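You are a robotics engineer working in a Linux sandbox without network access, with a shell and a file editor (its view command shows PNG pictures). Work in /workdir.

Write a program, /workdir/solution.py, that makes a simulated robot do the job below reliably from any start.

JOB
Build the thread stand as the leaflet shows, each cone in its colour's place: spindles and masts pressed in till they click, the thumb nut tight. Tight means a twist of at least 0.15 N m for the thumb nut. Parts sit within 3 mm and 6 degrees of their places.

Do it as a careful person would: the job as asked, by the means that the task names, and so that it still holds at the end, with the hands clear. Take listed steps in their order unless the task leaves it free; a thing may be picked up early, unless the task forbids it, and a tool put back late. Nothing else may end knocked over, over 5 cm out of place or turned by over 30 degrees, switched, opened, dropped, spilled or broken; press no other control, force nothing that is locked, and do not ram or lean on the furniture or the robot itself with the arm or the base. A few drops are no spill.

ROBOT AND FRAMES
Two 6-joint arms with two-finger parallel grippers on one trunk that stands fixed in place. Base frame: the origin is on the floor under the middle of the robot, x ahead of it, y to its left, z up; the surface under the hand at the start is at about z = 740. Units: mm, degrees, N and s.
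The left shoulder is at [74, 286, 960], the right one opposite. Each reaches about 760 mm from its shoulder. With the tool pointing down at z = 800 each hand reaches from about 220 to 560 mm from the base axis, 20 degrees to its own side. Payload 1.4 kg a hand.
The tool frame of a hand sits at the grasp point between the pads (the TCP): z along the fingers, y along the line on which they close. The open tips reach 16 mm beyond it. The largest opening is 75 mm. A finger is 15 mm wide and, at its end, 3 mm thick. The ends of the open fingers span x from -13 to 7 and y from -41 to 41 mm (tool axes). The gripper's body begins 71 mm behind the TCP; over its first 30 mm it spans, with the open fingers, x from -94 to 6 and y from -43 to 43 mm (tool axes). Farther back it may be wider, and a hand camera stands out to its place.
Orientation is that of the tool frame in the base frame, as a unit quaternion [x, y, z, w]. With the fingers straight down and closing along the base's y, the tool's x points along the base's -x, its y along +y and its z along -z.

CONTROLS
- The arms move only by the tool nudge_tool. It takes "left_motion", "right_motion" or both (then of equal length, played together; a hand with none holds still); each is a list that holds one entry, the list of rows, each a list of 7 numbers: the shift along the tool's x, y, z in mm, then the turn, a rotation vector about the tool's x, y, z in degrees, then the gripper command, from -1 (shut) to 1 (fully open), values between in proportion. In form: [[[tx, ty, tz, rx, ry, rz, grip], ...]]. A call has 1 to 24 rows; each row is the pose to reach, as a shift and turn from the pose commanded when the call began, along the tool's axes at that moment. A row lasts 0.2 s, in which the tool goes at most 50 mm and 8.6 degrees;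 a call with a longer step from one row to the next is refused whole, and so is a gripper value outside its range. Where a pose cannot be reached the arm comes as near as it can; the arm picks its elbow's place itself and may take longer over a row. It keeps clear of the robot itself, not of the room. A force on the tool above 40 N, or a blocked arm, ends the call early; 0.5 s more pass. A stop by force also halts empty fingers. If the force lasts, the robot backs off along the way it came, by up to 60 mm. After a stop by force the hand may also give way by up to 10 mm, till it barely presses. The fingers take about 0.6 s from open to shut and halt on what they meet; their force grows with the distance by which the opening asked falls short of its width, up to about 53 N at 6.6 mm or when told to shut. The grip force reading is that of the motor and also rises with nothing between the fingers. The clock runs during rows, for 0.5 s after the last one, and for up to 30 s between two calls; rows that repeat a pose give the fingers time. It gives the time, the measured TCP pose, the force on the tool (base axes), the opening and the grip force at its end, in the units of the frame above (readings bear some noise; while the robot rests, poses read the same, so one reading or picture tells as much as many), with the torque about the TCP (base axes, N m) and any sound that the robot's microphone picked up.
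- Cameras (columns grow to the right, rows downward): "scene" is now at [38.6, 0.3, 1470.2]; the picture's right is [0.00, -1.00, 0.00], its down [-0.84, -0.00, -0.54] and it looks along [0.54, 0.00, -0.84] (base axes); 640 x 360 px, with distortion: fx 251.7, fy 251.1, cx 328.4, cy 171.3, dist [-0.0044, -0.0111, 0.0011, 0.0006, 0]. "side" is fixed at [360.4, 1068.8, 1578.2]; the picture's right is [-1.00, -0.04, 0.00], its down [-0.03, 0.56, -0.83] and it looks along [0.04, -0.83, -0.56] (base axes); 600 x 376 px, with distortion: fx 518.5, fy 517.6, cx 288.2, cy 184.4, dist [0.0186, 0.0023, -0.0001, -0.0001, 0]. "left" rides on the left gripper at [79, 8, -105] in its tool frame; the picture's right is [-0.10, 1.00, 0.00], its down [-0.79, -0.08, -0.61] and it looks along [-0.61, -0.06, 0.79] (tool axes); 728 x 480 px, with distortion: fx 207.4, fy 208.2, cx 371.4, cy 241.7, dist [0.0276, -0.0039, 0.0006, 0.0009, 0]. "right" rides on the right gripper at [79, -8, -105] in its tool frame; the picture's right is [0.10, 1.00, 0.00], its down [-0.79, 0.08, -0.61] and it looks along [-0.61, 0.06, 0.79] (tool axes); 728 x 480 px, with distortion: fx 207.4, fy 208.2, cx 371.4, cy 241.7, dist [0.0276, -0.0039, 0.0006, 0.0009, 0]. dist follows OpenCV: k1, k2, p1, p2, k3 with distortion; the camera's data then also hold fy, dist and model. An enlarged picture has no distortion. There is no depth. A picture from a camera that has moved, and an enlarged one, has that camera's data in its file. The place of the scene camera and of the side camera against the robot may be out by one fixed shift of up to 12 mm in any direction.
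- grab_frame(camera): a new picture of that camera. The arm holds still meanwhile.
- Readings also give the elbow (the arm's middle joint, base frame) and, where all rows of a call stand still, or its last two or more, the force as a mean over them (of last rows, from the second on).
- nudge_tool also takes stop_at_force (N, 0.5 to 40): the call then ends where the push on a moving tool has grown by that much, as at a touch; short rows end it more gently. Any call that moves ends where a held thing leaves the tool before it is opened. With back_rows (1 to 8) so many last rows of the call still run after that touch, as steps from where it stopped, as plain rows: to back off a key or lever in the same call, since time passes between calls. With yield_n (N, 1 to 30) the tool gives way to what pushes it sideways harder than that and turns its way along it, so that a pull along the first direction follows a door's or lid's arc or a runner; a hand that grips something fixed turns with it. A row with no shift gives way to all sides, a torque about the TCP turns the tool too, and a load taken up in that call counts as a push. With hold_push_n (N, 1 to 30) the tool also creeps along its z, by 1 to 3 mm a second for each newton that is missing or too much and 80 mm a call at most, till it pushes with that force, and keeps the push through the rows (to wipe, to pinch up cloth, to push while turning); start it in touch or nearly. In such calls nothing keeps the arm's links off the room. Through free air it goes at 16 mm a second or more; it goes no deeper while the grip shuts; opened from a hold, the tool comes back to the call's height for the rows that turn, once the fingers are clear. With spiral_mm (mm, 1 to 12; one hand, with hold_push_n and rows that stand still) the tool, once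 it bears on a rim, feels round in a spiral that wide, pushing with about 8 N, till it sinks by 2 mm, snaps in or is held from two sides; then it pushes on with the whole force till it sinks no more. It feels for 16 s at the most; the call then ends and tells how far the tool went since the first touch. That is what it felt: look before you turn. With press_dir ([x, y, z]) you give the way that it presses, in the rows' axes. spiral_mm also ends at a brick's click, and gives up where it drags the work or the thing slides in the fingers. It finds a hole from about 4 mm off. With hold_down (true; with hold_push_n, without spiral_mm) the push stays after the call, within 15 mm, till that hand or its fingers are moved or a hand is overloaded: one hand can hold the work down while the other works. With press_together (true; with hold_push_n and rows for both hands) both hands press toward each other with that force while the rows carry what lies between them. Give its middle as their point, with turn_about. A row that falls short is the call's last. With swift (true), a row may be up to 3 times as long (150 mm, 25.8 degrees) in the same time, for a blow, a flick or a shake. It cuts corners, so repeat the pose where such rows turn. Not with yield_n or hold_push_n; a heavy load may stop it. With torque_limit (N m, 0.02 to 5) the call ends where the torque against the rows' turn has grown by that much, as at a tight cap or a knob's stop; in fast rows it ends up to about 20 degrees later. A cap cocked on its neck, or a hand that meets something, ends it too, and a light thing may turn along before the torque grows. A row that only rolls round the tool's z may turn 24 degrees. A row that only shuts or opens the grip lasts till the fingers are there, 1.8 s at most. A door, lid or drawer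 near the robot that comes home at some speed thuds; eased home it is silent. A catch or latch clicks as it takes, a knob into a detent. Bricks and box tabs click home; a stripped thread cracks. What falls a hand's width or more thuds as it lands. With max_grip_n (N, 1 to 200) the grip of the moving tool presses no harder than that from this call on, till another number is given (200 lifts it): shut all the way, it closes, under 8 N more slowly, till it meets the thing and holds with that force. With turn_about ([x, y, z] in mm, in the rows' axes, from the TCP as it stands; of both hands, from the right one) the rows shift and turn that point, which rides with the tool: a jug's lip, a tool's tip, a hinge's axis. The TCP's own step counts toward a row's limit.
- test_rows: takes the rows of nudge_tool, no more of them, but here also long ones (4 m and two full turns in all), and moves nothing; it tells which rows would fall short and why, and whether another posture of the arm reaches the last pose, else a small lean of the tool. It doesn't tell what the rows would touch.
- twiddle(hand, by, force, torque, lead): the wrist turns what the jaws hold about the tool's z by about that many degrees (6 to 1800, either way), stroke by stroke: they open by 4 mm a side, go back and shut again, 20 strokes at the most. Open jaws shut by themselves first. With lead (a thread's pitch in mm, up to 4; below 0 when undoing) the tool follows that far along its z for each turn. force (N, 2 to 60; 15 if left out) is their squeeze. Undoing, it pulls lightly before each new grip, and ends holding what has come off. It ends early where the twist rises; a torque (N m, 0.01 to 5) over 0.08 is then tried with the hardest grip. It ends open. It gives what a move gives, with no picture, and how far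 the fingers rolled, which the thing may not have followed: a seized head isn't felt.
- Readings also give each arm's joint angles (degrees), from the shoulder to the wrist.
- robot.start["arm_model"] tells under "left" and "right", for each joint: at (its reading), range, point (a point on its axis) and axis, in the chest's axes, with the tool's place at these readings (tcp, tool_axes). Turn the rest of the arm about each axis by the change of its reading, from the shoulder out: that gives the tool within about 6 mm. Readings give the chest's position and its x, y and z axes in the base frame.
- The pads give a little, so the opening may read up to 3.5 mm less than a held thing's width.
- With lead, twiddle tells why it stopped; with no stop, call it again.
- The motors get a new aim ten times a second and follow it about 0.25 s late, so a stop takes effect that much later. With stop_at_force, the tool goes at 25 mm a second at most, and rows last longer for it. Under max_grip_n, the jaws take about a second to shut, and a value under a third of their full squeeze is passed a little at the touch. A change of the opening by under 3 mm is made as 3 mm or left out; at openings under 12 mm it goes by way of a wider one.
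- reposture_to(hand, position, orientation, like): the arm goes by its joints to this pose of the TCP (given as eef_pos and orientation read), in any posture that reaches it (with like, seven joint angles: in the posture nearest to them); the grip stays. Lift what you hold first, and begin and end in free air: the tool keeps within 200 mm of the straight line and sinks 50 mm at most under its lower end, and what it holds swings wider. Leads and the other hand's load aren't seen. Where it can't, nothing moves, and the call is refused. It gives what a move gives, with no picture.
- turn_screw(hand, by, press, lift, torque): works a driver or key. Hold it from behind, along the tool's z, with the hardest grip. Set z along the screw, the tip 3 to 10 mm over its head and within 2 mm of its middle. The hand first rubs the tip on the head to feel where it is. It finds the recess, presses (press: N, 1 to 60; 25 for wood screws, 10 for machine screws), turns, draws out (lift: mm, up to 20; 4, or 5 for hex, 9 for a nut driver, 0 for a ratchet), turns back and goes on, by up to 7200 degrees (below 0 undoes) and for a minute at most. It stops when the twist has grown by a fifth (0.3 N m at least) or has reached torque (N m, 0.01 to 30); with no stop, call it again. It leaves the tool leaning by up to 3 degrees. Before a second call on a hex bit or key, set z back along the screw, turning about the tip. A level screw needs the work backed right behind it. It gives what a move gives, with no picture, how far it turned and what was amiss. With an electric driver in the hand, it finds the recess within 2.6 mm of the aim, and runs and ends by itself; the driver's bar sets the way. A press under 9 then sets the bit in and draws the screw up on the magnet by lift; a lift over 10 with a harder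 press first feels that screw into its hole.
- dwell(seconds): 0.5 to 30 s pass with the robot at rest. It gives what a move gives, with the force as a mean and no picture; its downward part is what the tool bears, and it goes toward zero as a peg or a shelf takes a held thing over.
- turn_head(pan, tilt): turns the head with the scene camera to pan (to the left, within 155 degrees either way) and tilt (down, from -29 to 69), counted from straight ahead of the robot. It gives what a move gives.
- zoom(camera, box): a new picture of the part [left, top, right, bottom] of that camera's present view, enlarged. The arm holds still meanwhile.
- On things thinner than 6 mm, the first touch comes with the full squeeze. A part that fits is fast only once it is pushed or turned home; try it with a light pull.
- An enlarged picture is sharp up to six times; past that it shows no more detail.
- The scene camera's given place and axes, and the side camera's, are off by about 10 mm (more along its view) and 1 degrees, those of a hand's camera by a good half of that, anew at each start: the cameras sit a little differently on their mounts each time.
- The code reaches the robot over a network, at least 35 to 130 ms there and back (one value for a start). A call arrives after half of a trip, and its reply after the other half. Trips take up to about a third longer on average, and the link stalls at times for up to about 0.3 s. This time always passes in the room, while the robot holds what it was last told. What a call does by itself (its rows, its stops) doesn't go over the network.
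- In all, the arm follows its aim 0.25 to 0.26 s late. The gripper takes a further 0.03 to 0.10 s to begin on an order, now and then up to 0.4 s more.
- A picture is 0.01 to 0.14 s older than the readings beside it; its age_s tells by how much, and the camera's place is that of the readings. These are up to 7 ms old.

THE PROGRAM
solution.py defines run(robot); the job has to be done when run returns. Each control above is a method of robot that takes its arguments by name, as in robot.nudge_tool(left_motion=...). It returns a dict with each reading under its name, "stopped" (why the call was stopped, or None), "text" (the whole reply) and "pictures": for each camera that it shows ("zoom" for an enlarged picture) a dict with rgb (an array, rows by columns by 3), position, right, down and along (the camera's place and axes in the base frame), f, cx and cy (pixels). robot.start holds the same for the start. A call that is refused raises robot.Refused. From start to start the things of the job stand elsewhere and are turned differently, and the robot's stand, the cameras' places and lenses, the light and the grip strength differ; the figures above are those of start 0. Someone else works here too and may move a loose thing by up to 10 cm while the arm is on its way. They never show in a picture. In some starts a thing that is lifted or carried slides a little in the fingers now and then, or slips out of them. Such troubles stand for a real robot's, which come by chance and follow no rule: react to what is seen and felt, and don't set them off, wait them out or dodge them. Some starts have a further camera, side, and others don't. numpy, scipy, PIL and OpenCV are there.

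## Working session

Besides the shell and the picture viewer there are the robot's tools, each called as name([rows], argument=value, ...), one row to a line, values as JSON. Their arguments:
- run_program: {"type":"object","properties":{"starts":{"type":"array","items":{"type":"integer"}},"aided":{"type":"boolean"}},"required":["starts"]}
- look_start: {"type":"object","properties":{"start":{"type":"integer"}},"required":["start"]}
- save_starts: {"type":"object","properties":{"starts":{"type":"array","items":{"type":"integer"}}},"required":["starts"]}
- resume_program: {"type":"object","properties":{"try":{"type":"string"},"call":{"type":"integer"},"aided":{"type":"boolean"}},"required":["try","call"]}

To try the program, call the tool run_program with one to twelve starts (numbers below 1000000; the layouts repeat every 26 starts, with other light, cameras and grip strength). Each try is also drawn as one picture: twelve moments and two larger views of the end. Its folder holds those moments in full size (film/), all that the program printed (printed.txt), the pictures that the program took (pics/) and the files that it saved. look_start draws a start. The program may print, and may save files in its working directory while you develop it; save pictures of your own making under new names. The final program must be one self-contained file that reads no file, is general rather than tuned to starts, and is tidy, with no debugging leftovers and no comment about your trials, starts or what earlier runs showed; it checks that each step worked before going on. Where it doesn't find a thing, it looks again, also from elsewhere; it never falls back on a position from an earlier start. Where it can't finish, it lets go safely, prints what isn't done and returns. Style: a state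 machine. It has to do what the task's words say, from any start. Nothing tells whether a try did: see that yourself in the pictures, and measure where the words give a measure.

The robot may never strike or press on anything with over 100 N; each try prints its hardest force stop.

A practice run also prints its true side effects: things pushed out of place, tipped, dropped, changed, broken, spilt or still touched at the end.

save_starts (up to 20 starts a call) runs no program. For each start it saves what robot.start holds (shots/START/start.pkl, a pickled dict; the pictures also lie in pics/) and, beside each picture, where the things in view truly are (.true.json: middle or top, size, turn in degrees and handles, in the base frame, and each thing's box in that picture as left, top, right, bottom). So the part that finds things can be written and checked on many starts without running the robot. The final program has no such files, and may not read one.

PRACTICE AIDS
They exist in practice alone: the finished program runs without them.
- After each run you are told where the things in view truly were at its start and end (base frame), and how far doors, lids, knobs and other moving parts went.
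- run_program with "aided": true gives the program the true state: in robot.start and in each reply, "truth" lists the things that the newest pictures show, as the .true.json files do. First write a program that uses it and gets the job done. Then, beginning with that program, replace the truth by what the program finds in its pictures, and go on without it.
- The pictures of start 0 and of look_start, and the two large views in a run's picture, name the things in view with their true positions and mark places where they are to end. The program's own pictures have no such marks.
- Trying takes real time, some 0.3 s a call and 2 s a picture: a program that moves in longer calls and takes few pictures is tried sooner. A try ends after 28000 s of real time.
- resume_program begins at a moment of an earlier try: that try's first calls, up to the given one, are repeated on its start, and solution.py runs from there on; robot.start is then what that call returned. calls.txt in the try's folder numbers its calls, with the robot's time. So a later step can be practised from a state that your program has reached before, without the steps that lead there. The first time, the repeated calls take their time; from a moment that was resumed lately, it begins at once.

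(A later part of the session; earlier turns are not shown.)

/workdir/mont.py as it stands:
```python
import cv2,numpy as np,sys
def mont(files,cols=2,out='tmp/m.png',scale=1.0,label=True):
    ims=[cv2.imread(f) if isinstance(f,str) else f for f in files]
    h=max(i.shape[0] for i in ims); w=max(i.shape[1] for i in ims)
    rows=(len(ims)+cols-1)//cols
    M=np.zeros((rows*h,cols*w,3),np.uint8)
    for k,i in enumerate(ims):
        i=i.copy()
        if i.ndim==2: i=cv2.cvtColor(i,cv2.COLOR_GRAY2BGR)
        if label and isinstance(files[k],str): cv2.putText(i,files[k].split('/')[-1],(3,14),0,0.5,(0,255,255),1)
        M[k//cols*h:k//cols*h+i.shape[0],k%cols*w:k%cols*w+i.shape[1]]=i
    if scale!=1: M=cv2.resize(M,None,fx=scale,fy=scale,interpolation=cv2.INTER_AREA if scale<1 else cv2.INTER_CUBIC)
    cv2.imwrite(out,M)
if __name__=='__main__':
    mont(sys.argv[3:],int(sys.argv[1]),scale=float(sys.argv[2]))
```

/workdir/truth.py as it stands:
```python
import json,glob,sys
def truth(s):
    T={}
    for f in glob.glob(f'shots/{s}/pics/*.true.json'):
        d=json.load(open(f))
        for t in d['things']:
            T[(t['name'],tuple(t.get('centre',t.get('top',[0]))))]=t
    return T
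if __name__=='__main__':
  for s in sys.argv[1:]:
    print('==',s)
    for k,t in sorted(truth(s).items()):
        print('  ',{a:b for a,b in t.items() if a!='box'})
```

View /workdir/tmp/m1.png

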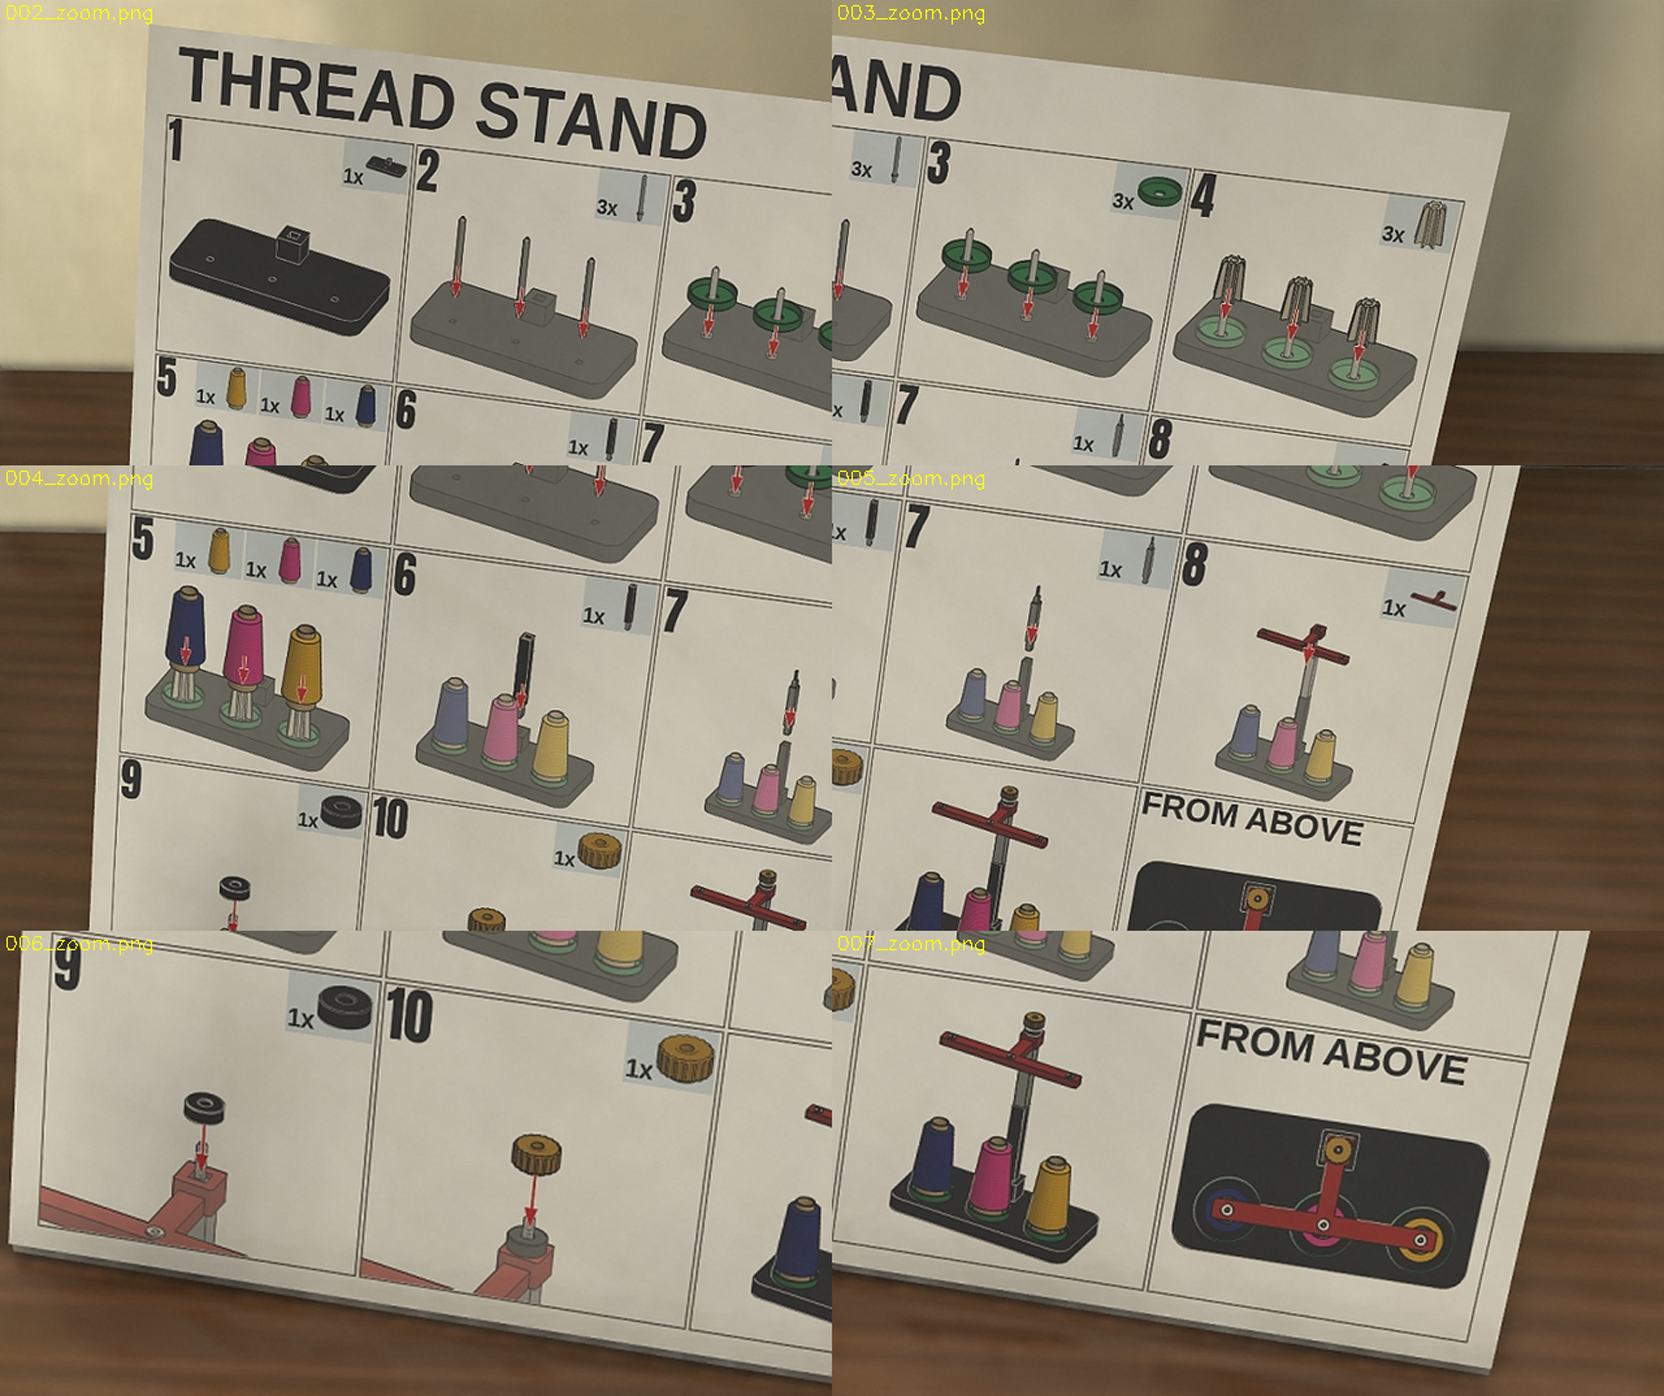

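View /workdir/tmp/m.png

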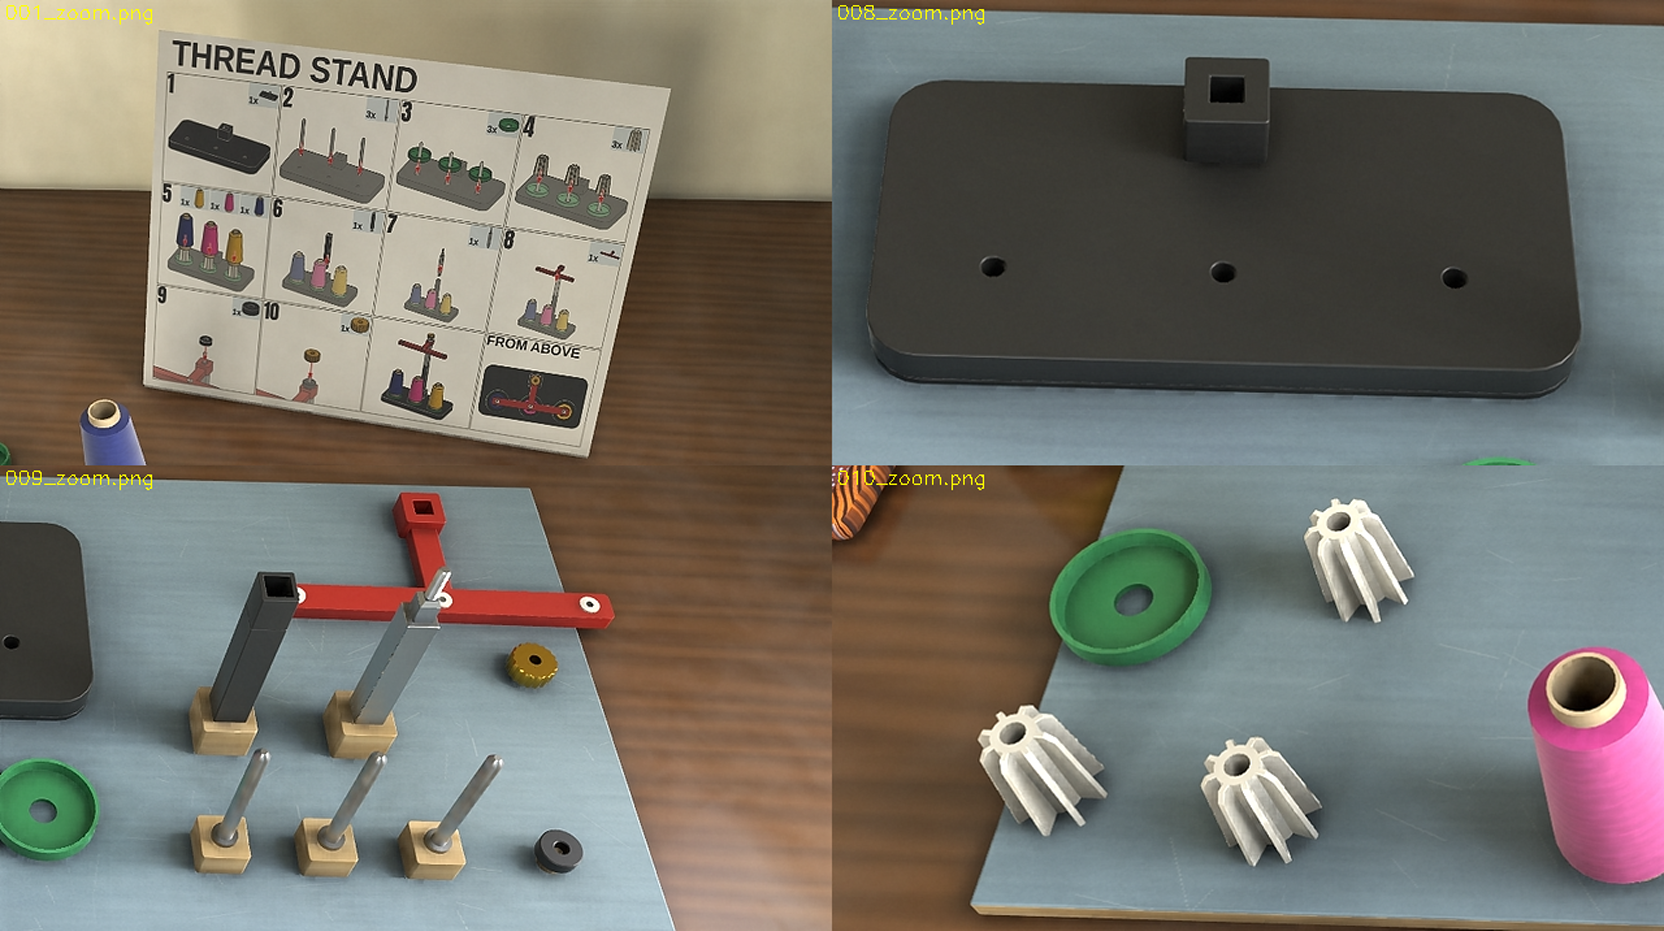

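```bash
cd /workdir
cat > geo.py <<'E'
import numpy as np, cv2, json
def loadcam(f):
    d=json.load(open(f.replace('.png','.json')))
    for k in('position','right','down','along'): d[k]=np.array(d[k],float)
    d['rgb']=cv2.imread(f)[:,:,::-1].copy()
    return d
def ray(p,u,v):
    K=np.array([[p['f'],0,p['cx']],[0,p.get('fy',p['f']),p['cy']],[0,0,1.]])
    d=np.array(p.get('dist',[0]*5),float)
    x,y=cv2.undistortPoints(np.array([[[u,v]]],float),K,d)[0,0]
    r=p['right']*x+p['down']*y+p['along']
    return r/np.linalg.norm(r)
def onz(p,u,v,z):
    r=ray(p,u,v); return p['position']+r*(z-p['position'][2])/r[2]
def proj(p,X):
    X=np.atleast_2d(X)-p['position']
    c=np.stack([X@p['right'],X@p['down'],X@p['along']],1)
    K=np.array([[p['f'],0,p['cx']],[0,p.get('fy',p['f']),p['cy']],[0,0,1.]])
    return cv2.projectPoints(c,np.zeros(3),np.zeros(3),K,np.array(p.get('dist',[0]*5),float))[0][:,0]
E
python3 - <<'E'
from geo import *
p=loadcam('runs/004_start1/pics/008_zoom.png')
f=lambda x,y:((x-832)/1.3,y/1.3)
for n,uv,z in [('h1',(992,266),767),('h2',(1222,271),767),('h3',(1454,278),767),('sock',(1227,89),797),('fl',(870,340),767),('fr',(1580,350),767),('front',(1222,361),767),('back',(1100,84),767),('sockbase',(1225,163),767)]:
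    print(n,onz(p,*f(*uv),z).round(1))
p=loadcam('runs/004_start1/pics/009_zoom.png')
f=lambda x,y:(x/1.3,(y-465)/1.3)
for n,uv,z in [('black',(277,586),884),('sp',(262,753),852),('sp',(496,760),852),('collar',(560,848),765),('nut',(534,660),760),('mat',(530,488),749)]:
    print(n,onz(p,*f(*uv),z).round(1))
E
python3 -c "
import cv2,numpy as np
ims=[cv2.imread(f'shots/{s}/pics/000_scene.png')[:260] for s in range(10,25)]
cv2.imwrite('tmp/m.png',np.vstack([np.hstack(ims[i*3:i*3+3]) for i in range(5)]))
"
```

```text
h1 [542.4  72.  767. ]
h2 [543.5 -13.6 767. ]
h3 [543.7 -99.7 767. ]
sock [606.4 -13.5 797. ]
fl [507.6 114.  767. ]
fr [ 513.4 -144.1  767. ]
front [503.6 -14.2 767. ]
back [632.   35.8 767. ]
sockbase [594.5 -14.  767. ]
black [ 499.5 -215.   884. ]
sp [ 422.6 -205.2  852. ]
sp [ 423.1 -316.6  852. ]
collar [ 423.7 -382.9  765. ]
nut [ 547.7 -401.1  760. ]
mat [ 689.3 -436.8  749. ]
```

View /workdir/tmp/m.png

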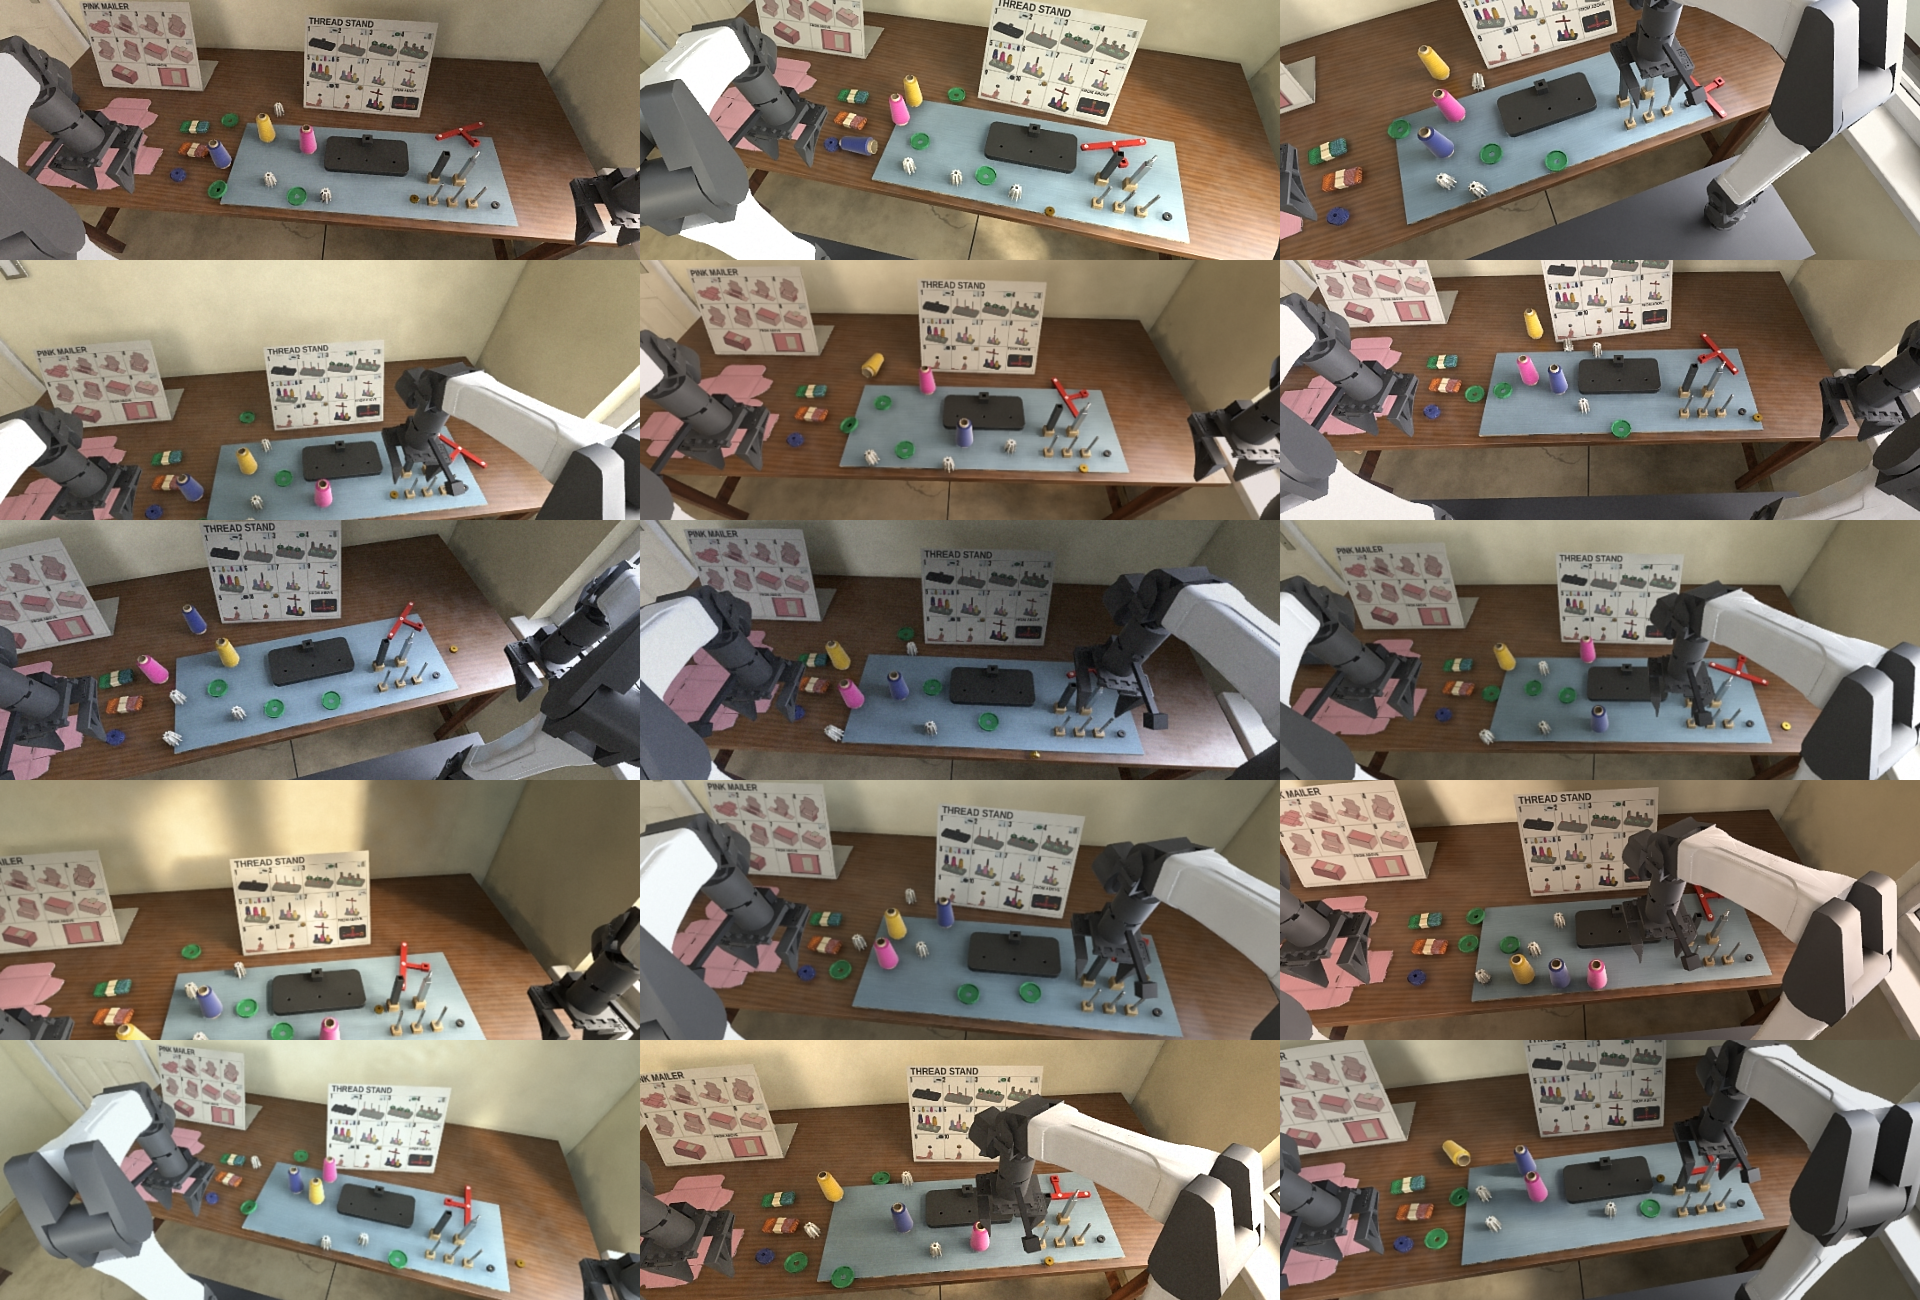

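```bash
cd /workdir; python3 - <<'E'
import pickle,numpy as np
from scipy.spatial.transform import Rotation as Ro
np.set_printoptions(precision=2,suppress=True,linewidth=150)
def zero(m):
    idx=[0,1,3,4,5,6]
    P=np.array(m['point'])[idx]; A=np.array(m['axis'])[idx]; A/=np.linalg.norm(A,axis=1)[:,None]; at=np.array(m['at'])[idx]
    tgt=np.array([0,0,90,90,90,0.])
    R=np.eye(3);t=np.zeros(3);PP=[];AA=[]
    for p,a,d in zip(P,A,tgt-at):
        PP.append(R@p+t);AA.append(R@a)
        r=Ro.from_rotvec(a*np.radians(d)).as_matrix()
        t=t+R@(p-r@p);R=R@r
    return np.array(PP),np.array(AA),R@np.array(m['tcp'])+t,R@np.array(m['tool_axes']).T
for s in (0,1,2):
    d=pickle.load(open(f'shots/{s}/start.pkl','rb'))
    for h in('left','right'):
        P,A,t,R=zero(d['arm_model'][h])
        if s<1: print(P);print(A)
        print(s,h,t,R.ravel())
E
```

```text
[[ 60.   300.   -40.9 ]
 [ 80.02 300.02  -0.  ]
 [ 79.97 299.98 264.03]
 [324.97 299.93 324.04]
 [364.47 300.05 250.02]
 [324.98 300.03 214.74]]
[[ 0.  0. -1.]
 [-0.  1.  0.]
 [-0.  1.  0.]
 [-0.  1.  0.]
 [ 1.  0.  0.]
 [-0.  0.  1.]]
0 left [280.96 299.97  83.71] [-1. -0.  0. -0.  1. -0. -0. -0. -1.]
[[  60.   -300.    -40.9 ]
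 [  79.97 -299.96    0.  ]
 [  80.   -300.02  263.98]
 [ 324.98 -299.92  323.94]
 [ 364.51 -299.98  250.01]
 [ 325.   -300.01  214.64]]
[[ 0.  0.  1.]
 [-0.  1.  0.]
 [-0.  1.  0.]
 [-0.  1. -0.]
 [-1. -0.  0.]
 [-0.  0. -1.]]
0 right [ 280.99 -300.     83.7 ] [-1. -0. -0. -0.  1.  0.  0.  0. -1.]
1 left [281.04 299.95  83.7 ] [-1. -0. -0. -0.  1.  0. -0.  0. -1.]
1 right [ 280.98 -299.97   83.64] [-1.  0. -0.  0.  1. -0.  0. -0. -1.]
2 left [280.92 300.01  83.73] [-1. -0. -0. -0.  1. -0.  0. -0. -1.]
2 right [ 281.02 -299.99   83.66] [-1. -0.  0. -0.  1. -0. -0. -0. -1.]
```

```bash
cd /workdir; cat > kin0.py <<'E'
import numpy as np, pickle
from scipy.spatial.transform import Rotation as Ro
np.set_printoptions(precision=2,suppress=True,linewidth=150)
SG={'left':1,'right':-1}
LO=np.array([-148,-88,2,-88,2,-118.]);HI=np.array([173,118,175,88,178,118.])
def rot(a,d): return Ro.from_rotvec(np.array(a,float)*np.radians(d)).as_matrix()
def T(R,p):
    M=np.eye(4);M[:3,:3]=R;M[:3,3]=p;return M
def frames(h,q):
    s=SG[h]
    P=np.array([[60,300*s,920],[80,300*s,960],[80,300*s,1224],[325,300*s,1284],[325,300*s,1210],[325,300*s,1210.]])
    A=np.array([[0,0,-s],[0,1,0],[0,1,0],[0,1,0],[s,0,0],[0,0,s]],float)
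    M=np.eye(4);out=[]
    for p,a,d in zip(P,A,np.array(q)-[0,0,90,90,90,0]):
        out.append((M[:3,:3]@p+M[:3,3],M[:3,:3]@a))
        r=rot(a,d);M=M@T(r,p-r@p)
    return M@T(np.diag([-1,1,-1.]),[281,300*s,1043.7]),out
def fk(h,q): return frames(h,q)[0]
def ik(h,M):
    s=SG[h];R=M[:3,:3];x,y,z=R.T
    W=M[:3,3]-44*x-166.3*z-[60,300*s,960]
    az=np.arctan2(W[1],W[0]);Rz=rot([0,0,1],-np.degrees(az))
    w=Rz@W;zz=Rz@z
    q5=90+s*np.degrees(np.arcsin(np.clip(zz[1],-1,1)))
    ph=np.arctan2(-zz[0],-zz[2])
    j=np.array([w[0]-20+74*np.sin(ph),w[2]+74*np.cos(ph)])
    D=np.linalg.norm(j);L=np.hypot(245,60)
    c=(D*D-264**2-L*L)/(2*264*L)
    if c>1: return None
    e=np.arccos(max(c,-1))
    q2=np.degrees(np.arctan2(j[0],j[1])-np.arctan2(L*np.sin(e),264+L*np.cos(e)))
    q3=np.degrees(e+np.arctan2(60,245))
    q4=np.degrees(ph)+180-q2-q3
    q=np.array([-s*np.degrees(az),q2,q3,q4,q5,0])
    E=fk(h,q)[:3,:3].T@R
    q[5]=-s*np.degrees(np.arctan2(E[1,0],E[0,0]))
    return q
def ok(q): return q is not None and (q>=LO).all() and (q<=HI).all()
def orient(az,pitch,roll=0):
    return rot([0,0,1],az)@rot([0,1,0],pitch-90)@np.diag([-1,1,-1.])@rot([0,0,1],roll)
def pose(r,h): return T(Ro.from_quat(r[h+'_orientation']).as_matrix(),r[h+'_eef_pos'])
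def joints(r,h): return np.array(r[h+'_joint angles'])[[0,1,3,4,5,6]]
def diff(A,B): return np.r_[B[:3,3]-A[:3,3],Ro.from_matrix(B[:3,:3]@A[:3,:3].T).as_rotvec(degrees=True)]
class Bot:
    def __init__(s,robot):
        s.rb=robot;s.r=robot.start;s.cmd={h:pose(s.r,h) for h in SG};s.g={h:1. for h in SG};s.log=[];s.n=0
    def call(s,name,**k):
        r=getattr(s.rb,name)(**k);s.n+=1
        if 'time' in r and 'left_eef_pos' in r: s.r=r
        s.log.append((name,k,{a:b for a,b in r.items() if a!='pictures'},{h:s.cmd[h].copy() for h in SG},list(r.get('pictures',{}))))
        return r
    def rows(s,h,Ms,g=None,**k):
        if g is not None: s.g[h]=g
        for i in range(0,len(Ms),24):
            inv=np.linalg.inv(s.cmd[h]);rows=[]
            for M in Ms[i:i+24]:
                D=inv@M;rows.append([*map(float,D[:3,3]),*map(float,Ro.from_matrix(D[:3,:3]).as_rotvec(degrees=True)),s.g[h]])
            s.cmd[h]=M.copy()
            r=s.call('nudge_tool',**{h+'_motion':[rows]},**k)
            if r['stopped']: print('STOP',r['stopped']);break
        return r
    def lin(s,h,M,step=40,g=None,**k):
        A=s.cmd[h];d=diff(A,M);n=int(max(1,np.ceil(np.linalg.norm(d[:3])/step),np.ceil(np.linalg.norm(d[3:])/7)))
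        return s.rows(h,[T(Ro.from_rotvec(d[3:]*i/n,degrees=True).as_matrix()@A[:3,:3],A[:3,3]+d[:3]*i/n) for i in range(1,n+1)],g,**k)
    def rep(s,h,tag=''):
        print(tag,s.n,'t',s.r['time'],'err',diff(s.cmd[h],pose(s.r,h)),'F',s.r[h+'_ft_force'],'fk',diff(fk(h,joints(s.r,h)),pose(s.r,h)))
    def save(s): pickle.dump(s.log,open('log.pkl','wb'))
E
python3 - <<'E'
from kin0 import *
for s in (0,1,2):
    d=pickle.load(open(f'shots/{s}/start.pkl','rb'))
    for h in SG:
        q=joints(d,h);print(diff(fk(h,q),pose(d,h)),ik(h,fk(h,q))-q)
for h in SG:
    q=np.array([20,30,60,20,50,70.]);print(ik(h,fk(h,q)))
for p in [(500,-100,800),(550,0,800),(550,85,800),(550,135,800),(615,0,870),(615,0,980),(615,0,1020),(565,-100,1020),(615,50,1020)]:
  for h in SG:
    az=np.degrees(np.arctan2(p[1]-300*SG[h],p[0]-60))
    print(p,h,[ (r,max([t for t in range(0,91) if ok(ik(h,T(orient(az,t,r),p)))] or [-1])) for r in (0,90,115)])
E
cat > solution.py <<'E'
import sys,os
sys.path.insert(0,'/workdir')
from kin0 import *
def run(robot):
    print(os.getcwd())
    b=Bot(robot);h='right'
    for p,az,t in [((350,-350,980),0,80),((450,-200,980),20,60),((520,-50,920),28,45),((540,-20,860),28,45)]:
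        r=b.lin(h,T(orient(az,t),p));b.rep(h,p);print(r['text'],list(r['pictures']))
        b.call('grab_frame',camera='right')
    for d in [(1,0,0)]*4+[(-1,0,0)]*4+[(0,1,0)]*4+[(0,-1,0)]*4+[(0,0,1)]*4+[(0,0,-1)]*4+[(0,0,0)]*2:
        M=b.cmd[h].copy();M[:3,3]+=d
        b.lin(h,M);b.rep(h,d)
    b.call('grab_frame',camera='scene')
    b.save()
E
```

```text
[-0.36  0.16 -0.08  0.06  0.09 -0.13] [-0. -0.  0. -0.  0. -0.]
[-0.03 -0.1  -0.11  0.06  0.08  0.  ] [ 0.  0. -0.  0.  0.  0.]
[ 0.04 -0.24 -0.    0.   -0.05  0.01] [ 0.  0. -0.  0.  0.  0.]
[ 0.25 -0.13  0.14 -0.02 -0.06  0.09] [ 0. -0. -0.  0.  0.  0.]
[-0.05 -0.13 -0.32 -0.03  0.04 -0.  ] [-0.  0. -0.  0.  0. -0.]
[ 0.21  0.08  0.17 -0.03 -0.01  0.09] [-0. -0.  0. -0.  0. -0.]
[20. 30. 60. 20. 50. 70.]
[20. 30. 60. 20. 50. 70.]
(500, -100, 800) left [(0, 64), (90, 74), (115, 78)]
(500, -100, 800) right [(0, 90), (90, 90), (115, 90)]
(550, 0, 800) left [(0, 69), (90, 79), (115, 83)]
(550, 0, 800) right [(0, 69), (90, 79), (115, 83)]
(550, 85, 800) left [(0, 78), (90, 88), (115, 90)]
(550, 85, 800) right [(0, 57), (90, 67), (115, 71)]
(550, 135, 800) left [(0, 82), (90, 90), (115, 90)]
(550, 135, 800) right [(0, 49), (90, 59), (115, 63)]
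(615, 0, 870) left [(0, 52), (90, 62), (115, 66)]
(615, 0, 870) right [(0, 52), (90, 62), (115, 66)]
(615, 0, 980) left [(0, 43), (90, 53), (115, 58)]
(615, 0, 980) right [(0, 43), (90, 53), (115, 58)]
(615, 0, 1020) left [(0, 39), (90, 49), (115, 53)]
(615, 0, 1020) right [(0, 39), (90, 49), (115, 53)]
(565, -100, 1020) left [(0, 36), (90, 46), (115, 50)]
(565, -100, 1020) right [(0, 57), (90, 67), (115, 71)]
(615, 50, 1020) left [(0, 44), (90, 53), (115, 58)]
(615, 50, 1020) right [(0, 34), (90, 43), (115, 48)]
```

run_program(starts=[1])

```text
start 1: the program ran to its end; ended at 26 s after 35 calls; force stops 0; side effects: none; picture: runs/005_start1/film.png
truly, at the start (base frame, mm): cone dish middle [503.0, 395.0, 754.0], turned 61.0 degrees; cone holder middle [514.0, 306.0, 771.0], turned -113.0 degrees; navy thread cone middle [676.0, 207.0, 801.0], turned 72.0 degrees; cone dish middle [712.0, 342.0, 751.0], turned -7.0 degrees; cone holder middle [410.0, 318.0, 771.0], turned -15.0 degrees; pink thread cone middle [411.0, 186.0, 801.0], turned -107.0 degrees; cone dish middle [450.0, -99.0, 754.0], turned 82.0 degrees; cone holder middle [420.0, 400.0, 771.0], turned 134.0 degrees; yellow thread cone middle [597.0, 459.0, 792.0], turned -64.0 degrees; thread guide middle [630.0, -341.0, 757.0], turned -91.0 degrees; spacer collar middle [430.0, -365.0, 761.0], turned -90.0 degrees; spindle middle [430.0, -190.0, 802.0], turned -90.0 degrees; spindle middle [430.0, -245.0, 802.0], turned -90.0 degrees; spindle middle [430.0, -300.0, 802.0], turned -90.0 degrees; black mast middle [505.0, -200.0, 818.0], turned -90.0 degrees; silver mast middle [505.0, -275.0, 826.0], turned -90.0 degrees
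truly, at the end (base frame, mm): cone dish middle [503.0, 395.0, 754.0], turned 61.0 degrees; cone holder middle [514.0, 306.0, 771.0], turned -113.0 degrees; navy thread cone middle [676.0, 207.0, 801.0], turned 72.0 degrees; cone dish middle [712.0, 342.0, 751.0], turned -7.0 degrees; cone holder middle [410.0, 318.0, 771.0], turned -15.0 degrees; pink thread cone middle [411.0, 186.0, 801.0], turned -107.0 degrees; cone dish middle [450.0, -99.0, 754.0], turned 82.0 degrees; cone holder middle [420.0, 400.0, 771.0], turned 134.0 degrees; yellow thread cone middle [597.0, 459.0, 792.0], turned -64.0 degrees; thread guide middle [630.0, -341.0, 757.0], turned -91.0 degrees; spacer collar middle [430.0, -365.0, 761.0], turned -90.0 degrees; spindle middle [430.0, -190.0, 802.0], turned -90.0 degrees; spindle middle [430.0, -245.0, 802.0], turned -90.0 degrees; spindle middle [430.0, -300.0, 802.0], turned -90.0 degrees; black mast middle [505.0, -200.0, 818.0], turned -90.0 degrees; silver mast middle [505.0, -275.0, 826.0], turned -90.0 degrees
 fk [ 0.27  0.26  0.25 -0.02 -0.01 -0.  ]
(-1, 0, 0) 15 t 11.3 err [ 1.1   0.3  -1.   -0.05  0.05 -0.09] F [3.5, 2.8, 0.2] fk [ 0.38  0.12  0.79  0.03 -0.1  -0.  ]
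(-1, 0, 0) 16 t 12.1 err [ 0.5   0.7  -2.7  -0.15  0.24  0.04] F [1.4, 0.5, 0.0] fk [-0.12  0.05  0.14 -0.01  0.01  0.02]
(0, 1, 0) 17 t 12.8 err [ 0.1   0.1  -2.8  -0.15  0.24  0.04] F [0.3, 0.3, -0.2] fk [-0.03 -0.39  0.04 -0.01  0.01 -0.08]
(0, 1, 0) 18 t 13.6 err [ 0.   -0.6  -2.7  -0.15  0.24  0.04] F [0.8, 0.1, -0.7] fk [-0.24  0.09  0.13 -0.01  0.01  0.06]
(0, 1, 0) 19 t 14.4 err [-0.7  -0.6  -2.6  -0.19  0.23  0.14] F [-0.3, -1.0, -0.5] fk [-0.06 -0.4   0.23 -0.05  0.01  0.11]
(0, 1, 0) 20 t 15.2 err [-0.3  -0.5  -1.9  -0.02  0.16  0.07] F [-1.4, -1.6, -0.2] fk [-0.27  0.33 -0.12  0.07  0.03  0.04]
(0, -1, 0) 21 t 15.9 err [ 0.8  -0.9  -1.1  -0.08  0.15 -0.08] F [-1.1, -0.2, -1.5] fk [-0.31  0.52 -0.25 -0.05  0.1   0.09]
(0, -1, 0) 22 t 16.7 err [ 0.4   0.6  -1.3  -0.09  0.04  0.01] F [1.8, 0.1, 0.1] fk [-0.22  0.18 -0.45 -0.06 -0.02  0.08]
(0, -1, 0) 23 t 17.5 err [-0.2  -0.3  -2.   -0.11  0.29 -0.09] F [4.6, 3.6, -1.1] fk [ 0.21 -0.31  0.24 -0.04  0.03  0.01]
(0, -1, 0) 24 t 18.3 err [-0.3   0.5  -2.7  -0.24  0.37 -0.12] F [0.9, 0.8, -0.6] fk [-0.04 -0.26 -0.46 -0.11  0.15  0.05]
(0, 0, 1) 25 t 19.1 err [-0.6   0.6  -3.7  -0.24  0.37 -0.12] F [-0.7, -1.2, -0.1] fk [-0.03  0.02 -0.22 -0.06  0.06  0.05]
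(0, 0, 1) 26 t 19.8 err [-0.1   0.1  -2.8  -0.08  0.15 -0.08] F [0.9, 1.0, -3.3] fk [ 0.08  0.17  0.05  0.06 -0.08  0.05]
(0, 0, 1) 27 t 20.6 err [-0.4   0.6  -4.3  -0.11  0.29 -0.09] F [1.0, 1.0, -1.2] fk [ 0.01 -0.07  0.24  0.02  0.07  0.08]
(0, 0, 1) 28 t 21.4 err [-0.8  -0.4  -5.5  -0.24  0.37 -0.12] F [-0.5, 0.2, -1.0] fk [-0.    0.37  0.76  0.11 -0.08  0.07]
(0, 0, -1) 29 t 22.2 err [-0.8  -0.3  -4.2  -0.24  0.37 -0.12] F [4.0, 2.4, 0.0] fk [-0.15  0.38  0.13  0.06  0.01  0.07]
(0, 0, -1) 30 t 23.0 err [-0.6  -0.3  -3.6  -0.24  0.37 -0.12] F [-1.0, 1.5, -0.6] fk [-0.11  0.29  0.42  0.06  0.01  0.07]
(0, 0, -1) 31 t 23.7 err [-0.4  -0.4  -2.8  -0.24  0.37 -0.12] F [-2.4, -1.4, 0.1] fk [-0.21  0.01 -0.02  0.01  0.1   0.07]
(0, 0, -1) 32 t 24.5 err [-0.4   0.4  -1.5  -0.22  0.27 -0.13] F [-0.1, 1.1, 0.9] fk [-0.02 -0.2   0.04 -0.02  0.08 -0.04]
(0, 0, 0) 33 t 25.3 err [-0.4   0.4  -1.6  -0.22  0.27 -0.13] F [-0.1, 0.4, 0.0] fk [-0.02 -0.2  -0.06 -0.02  0.08 -0.04]
(0, 0, 0) 34 t 26.1 err [-0.4   0.4  -1.6  -0.22  0.27 -0.13] F [0.3, -0.3, -0.3] fk [-0.02 -0.2  -0.06 -0.02  0.08 -0.04]
```

```bash
cd /workdir; head -30 runs/005_start1/printed.txt | cut -c1-200; grep err runs/005_start1/printed.txt | head -11 | cut -c1-110; ls runs/005_start1/pics runs/005_start1; python3 mont.py 3 1 runs/005_start1/pics/00[1-9]*png runs/005_start1/pics/03*png
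```

```text
/workdir/runs/005_start1
(350, -350, 980) 1 t 1.4 err [-2.5  -1.7   0.7   0.1   0.24  0.12] F [-3.1, 0.1, -0.8] fk [-0.02 -0.04 -0.05  0.06 -0.01 -0.02]
time: 1.4
left_eef_pos: [270.2, 450.3, 1025.6]
left_orientation: [-0.002, 1.0, 0.006, 0.002]
left_ft_force: [0.5, 0.4, -0.2]
left_torque: [-0.01, -0.02, 0.0]
left_finger_gap: 75.0
left_grip_force: 0.1
left_joint angles: [-30.3, 5.4, 0.0, 88.5, 85.6, 90.5, -30.2]
left_elbow: [98.9, 322.9, 1223.1]
right_eef_pos: [347.5, -351.7, 980.7]
right_orientation: [-0.001, 0.996, 0.001, 0.085]
right_ft_force: [-3.1, 0.1, -0.8]
right_torque: [0.02, 0.02, 0.02]
right_finger_gap: 75.0
right_grip_force: 0.1
right_joint angles: [-9.7, 4.9, 0.0, 98.4, 67.1, 88.3, -9.7]
right_elbow: [102.1, -307.0, 1222.8]
right joints allow a turn about the tool's z of: [130.0, -110.0]
chest position: [-0.0, 0.0, 960.1]
chest axes: [[1.0, 0.0, 0.0], [0.0, 1.0, 0.0], [0.0, 0.0, 1.0]]
head pan, tilt: [2.3, 54.9] []
(450, -200, 980) 3 t 3.0 err [ 0.3  -0.5   2.4   0.07  0.25  0.06] F [2.5, -0.4, 1.6] fk [-0.45  0.17 -0.31  0.01 -0.02  0.15]
time: 3.0
left_eef_pos: [270.3, 450.1, 1025.6]
left_orientation: [-0.001, 1.0, 0.006, 0.002]
left_ft_force: [0.4, 0.2, 0.2]
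left_torque: [0.01, -0.02, -0.02]
left_finger_gap: 75.0
(350, -350, 980) 1 t 1.4 err [-2.5  -1.7   0.7   0.1   0.24  0.12] F [-3.1, 0.1, -0.8] fk [-0.02 -0.04 -0.05  
(450, -200, 980) 3 t 3.0 err [ 0.3  -0.5   2.4   0.07  0.25  0.06] F [2.5, -0.4, 1.6] fk [-0.45  0.17 -0.31  0
(520, -50, 920) 5 t 4.7 err [1.   2.1  0.7  0.02 0.02 0.08] F [4.1, 1.0, 0.4] fk [-0.06 -0.15 -0.44 -0.03  0.1
(540, -20, 860) 7 t 5.8 err [-0.2  -0.4  -0.9  -0.08  0.15 -0.08] F [-4.9, -3.3, 1.0] fk [-0.24  0.42  0.36  0
(1, 0, 0) 9 t 6.6 err [-1.1   0.7   0.1  -0.09  0.04  0.01] F [-0.1, -1.0, 0.6] fk [-0.26  0.32 -0.22 -0.06 -0
(1, 0, 0) 10 t 7.4 err [-1.4   1.2   0.3   0.02  0.02  0.08] F [-4.0, -2.7, 0.5] fk [ 0.17 -0.47 -0.37  0.    
(1, 0, 0) 11 t 8.2 err [-0.7   0.7   1.3   0.16 -0.16 -0.14] F [-1.2, -1.2, 1.4] fk [-0.33 -0.01 -0.37  0.04  
(1, 0, 0) 12 t 8.9 err [ 0.1   0.7   1.1   0.16 -0.16 -0.14] F [-0.6, -0.4, 1.2] fk [-0.09  0.2  -0.09  0.04  
(-1, 0, 0) 13 t 9.7 err [ 0.3   0.2   0.1   0.09 -0.07 -0.03] F [0.8, 0.1, 0.8] fk [ 0.02  0.23  0.2   0.07 -0
(-1, 0, 0) 14 t 10.5 err [ 0.6   0.8  -0.5  -0.05  0.05 -0.09] F [0.8, 0.6, 1.4] fk [ 0.27  0.26  0.25 -0.02 -
(-1, 0, 0) 15 t 11.3 err [ 1.1   0.3  -1.   -0.05  0.05 -0.09] F [3.5, 2.8, 0.2] fk [ 0.38  0.12  0.79  0.03 -
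runs/005_start1:
calls.txt
film
film.png
log.pkl
pics
printed.txt
solution.py

runs/005_start1/pics:
000_left.json
000_left.png
000_right.json
000_right.png
000_scene.json
000_scene.png
000_side.json
000_side.png
002_right.json
002_right.png
004_right.json
004_right.png
006_right.json
006_right.png
009_right.json
009_right.png
039_scene.json
039_scene.png
```

View /workdir/tmp/m.png

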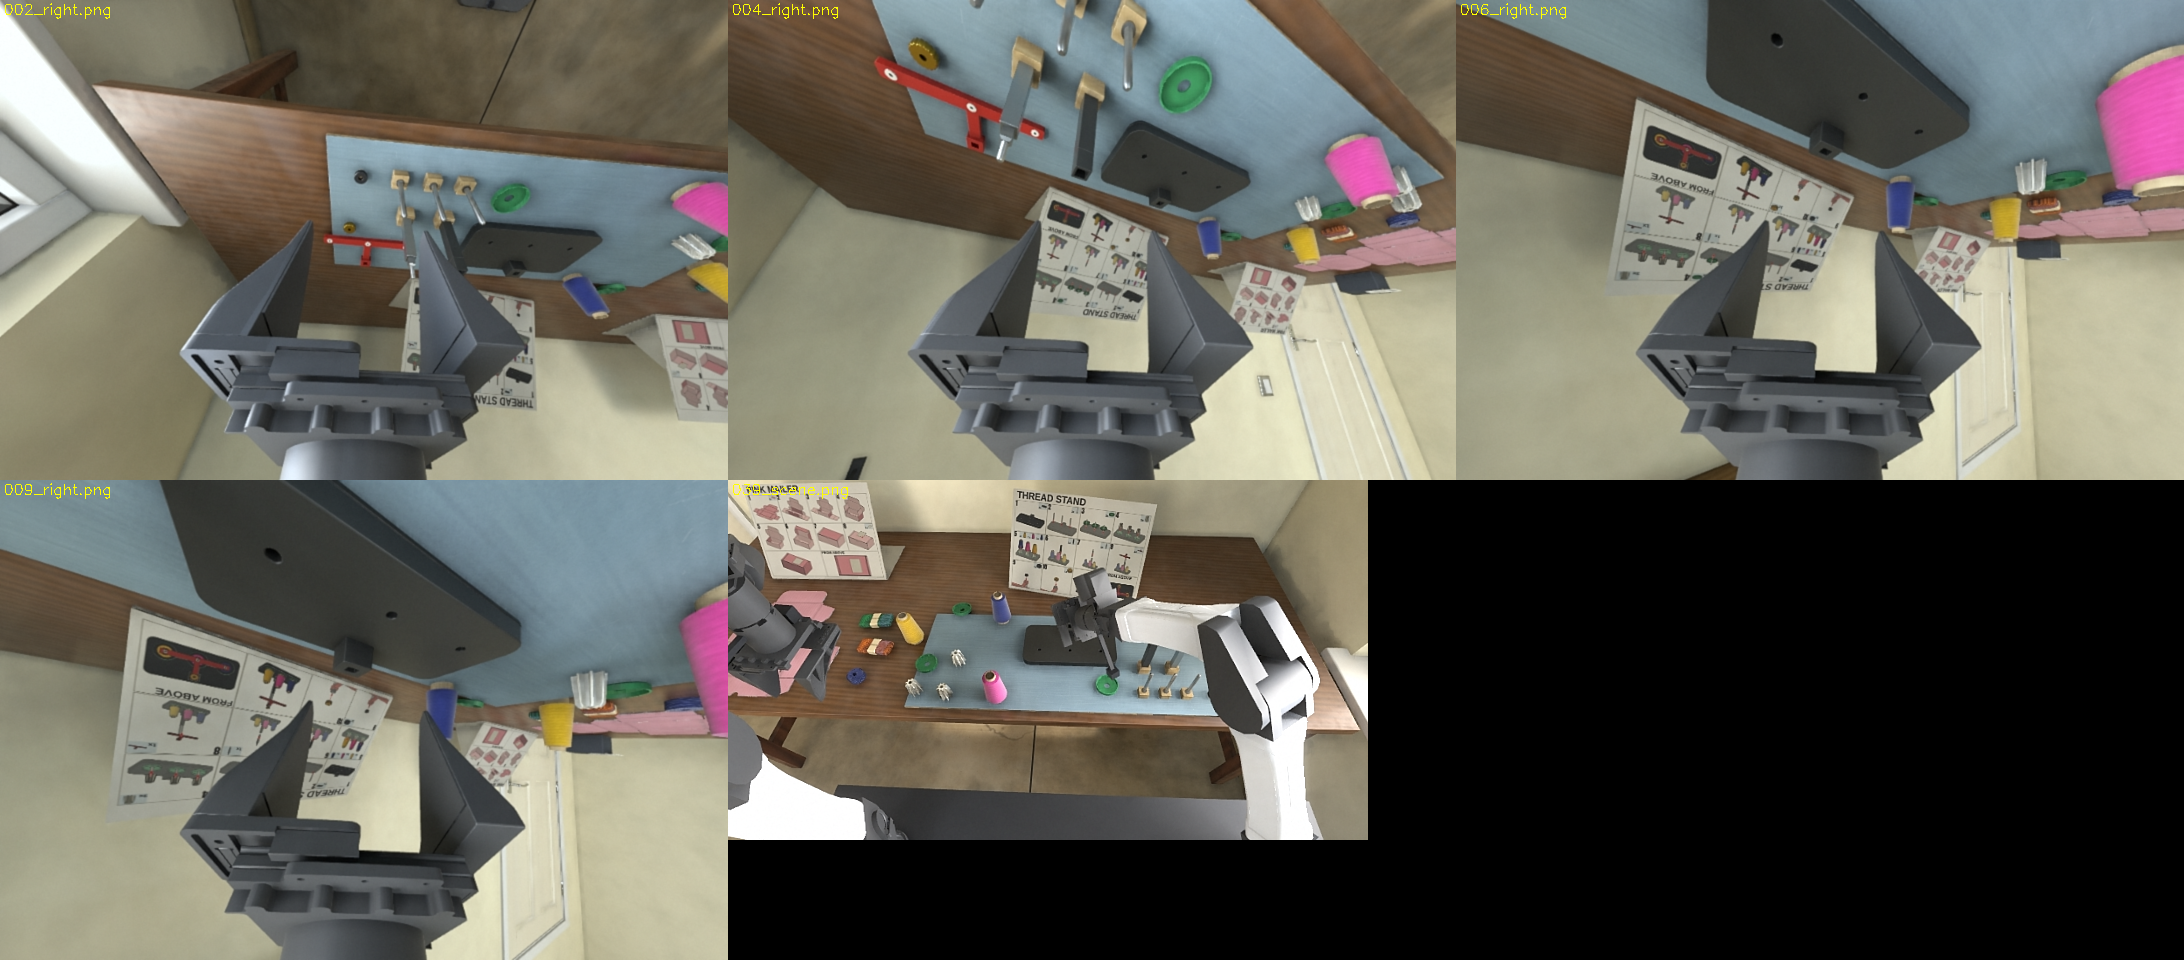

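```bash
cd /workdir; cat > solution.py <<'E'
import sys,os
sys.path.insert(0,'/workdir')
from kin0 import *
def run(robot):
    b=Bot(robot);h='right'
    for p,az,t in [((450,-200,980),20,60),((560,0,900),0,45),((612,0,830),0,45),((612,0,790),0,45)]:
        r=b.lin(h,T(orient(az,t),p));b.rep(h,p)
    b.call('grab_frame',camera='right')
    r=b.rows(h,[b.cmd[h]]*3,g=-1);print(r['right_finger_gap'],r['right_grip_force']);b.rep(h)
    b.call('grab_frame',camera='right')
    b.call('zoom',camera='scene',box=[270,120,410,200])
    for d in [(-10,0,0)]*3+[(0,-10,0)]*2+[(0,0,10)]*2:
        M=b.cmd[h].copy();M[:3,3]+=d
        b.lin(h,M,step=3);b.rep(h,d)
        b.call('zoom',camera='scene',box=[270,120,410,200])
    b.rows(h,[b.cmd[h]]*3,g=1)
    b.lin(h,T(orient(20,60),(450,-200,980)))
    b.call('zoom',camera='scene',box=[270,120,410,200])
    b.save()
E
```

```text
(no output)
```

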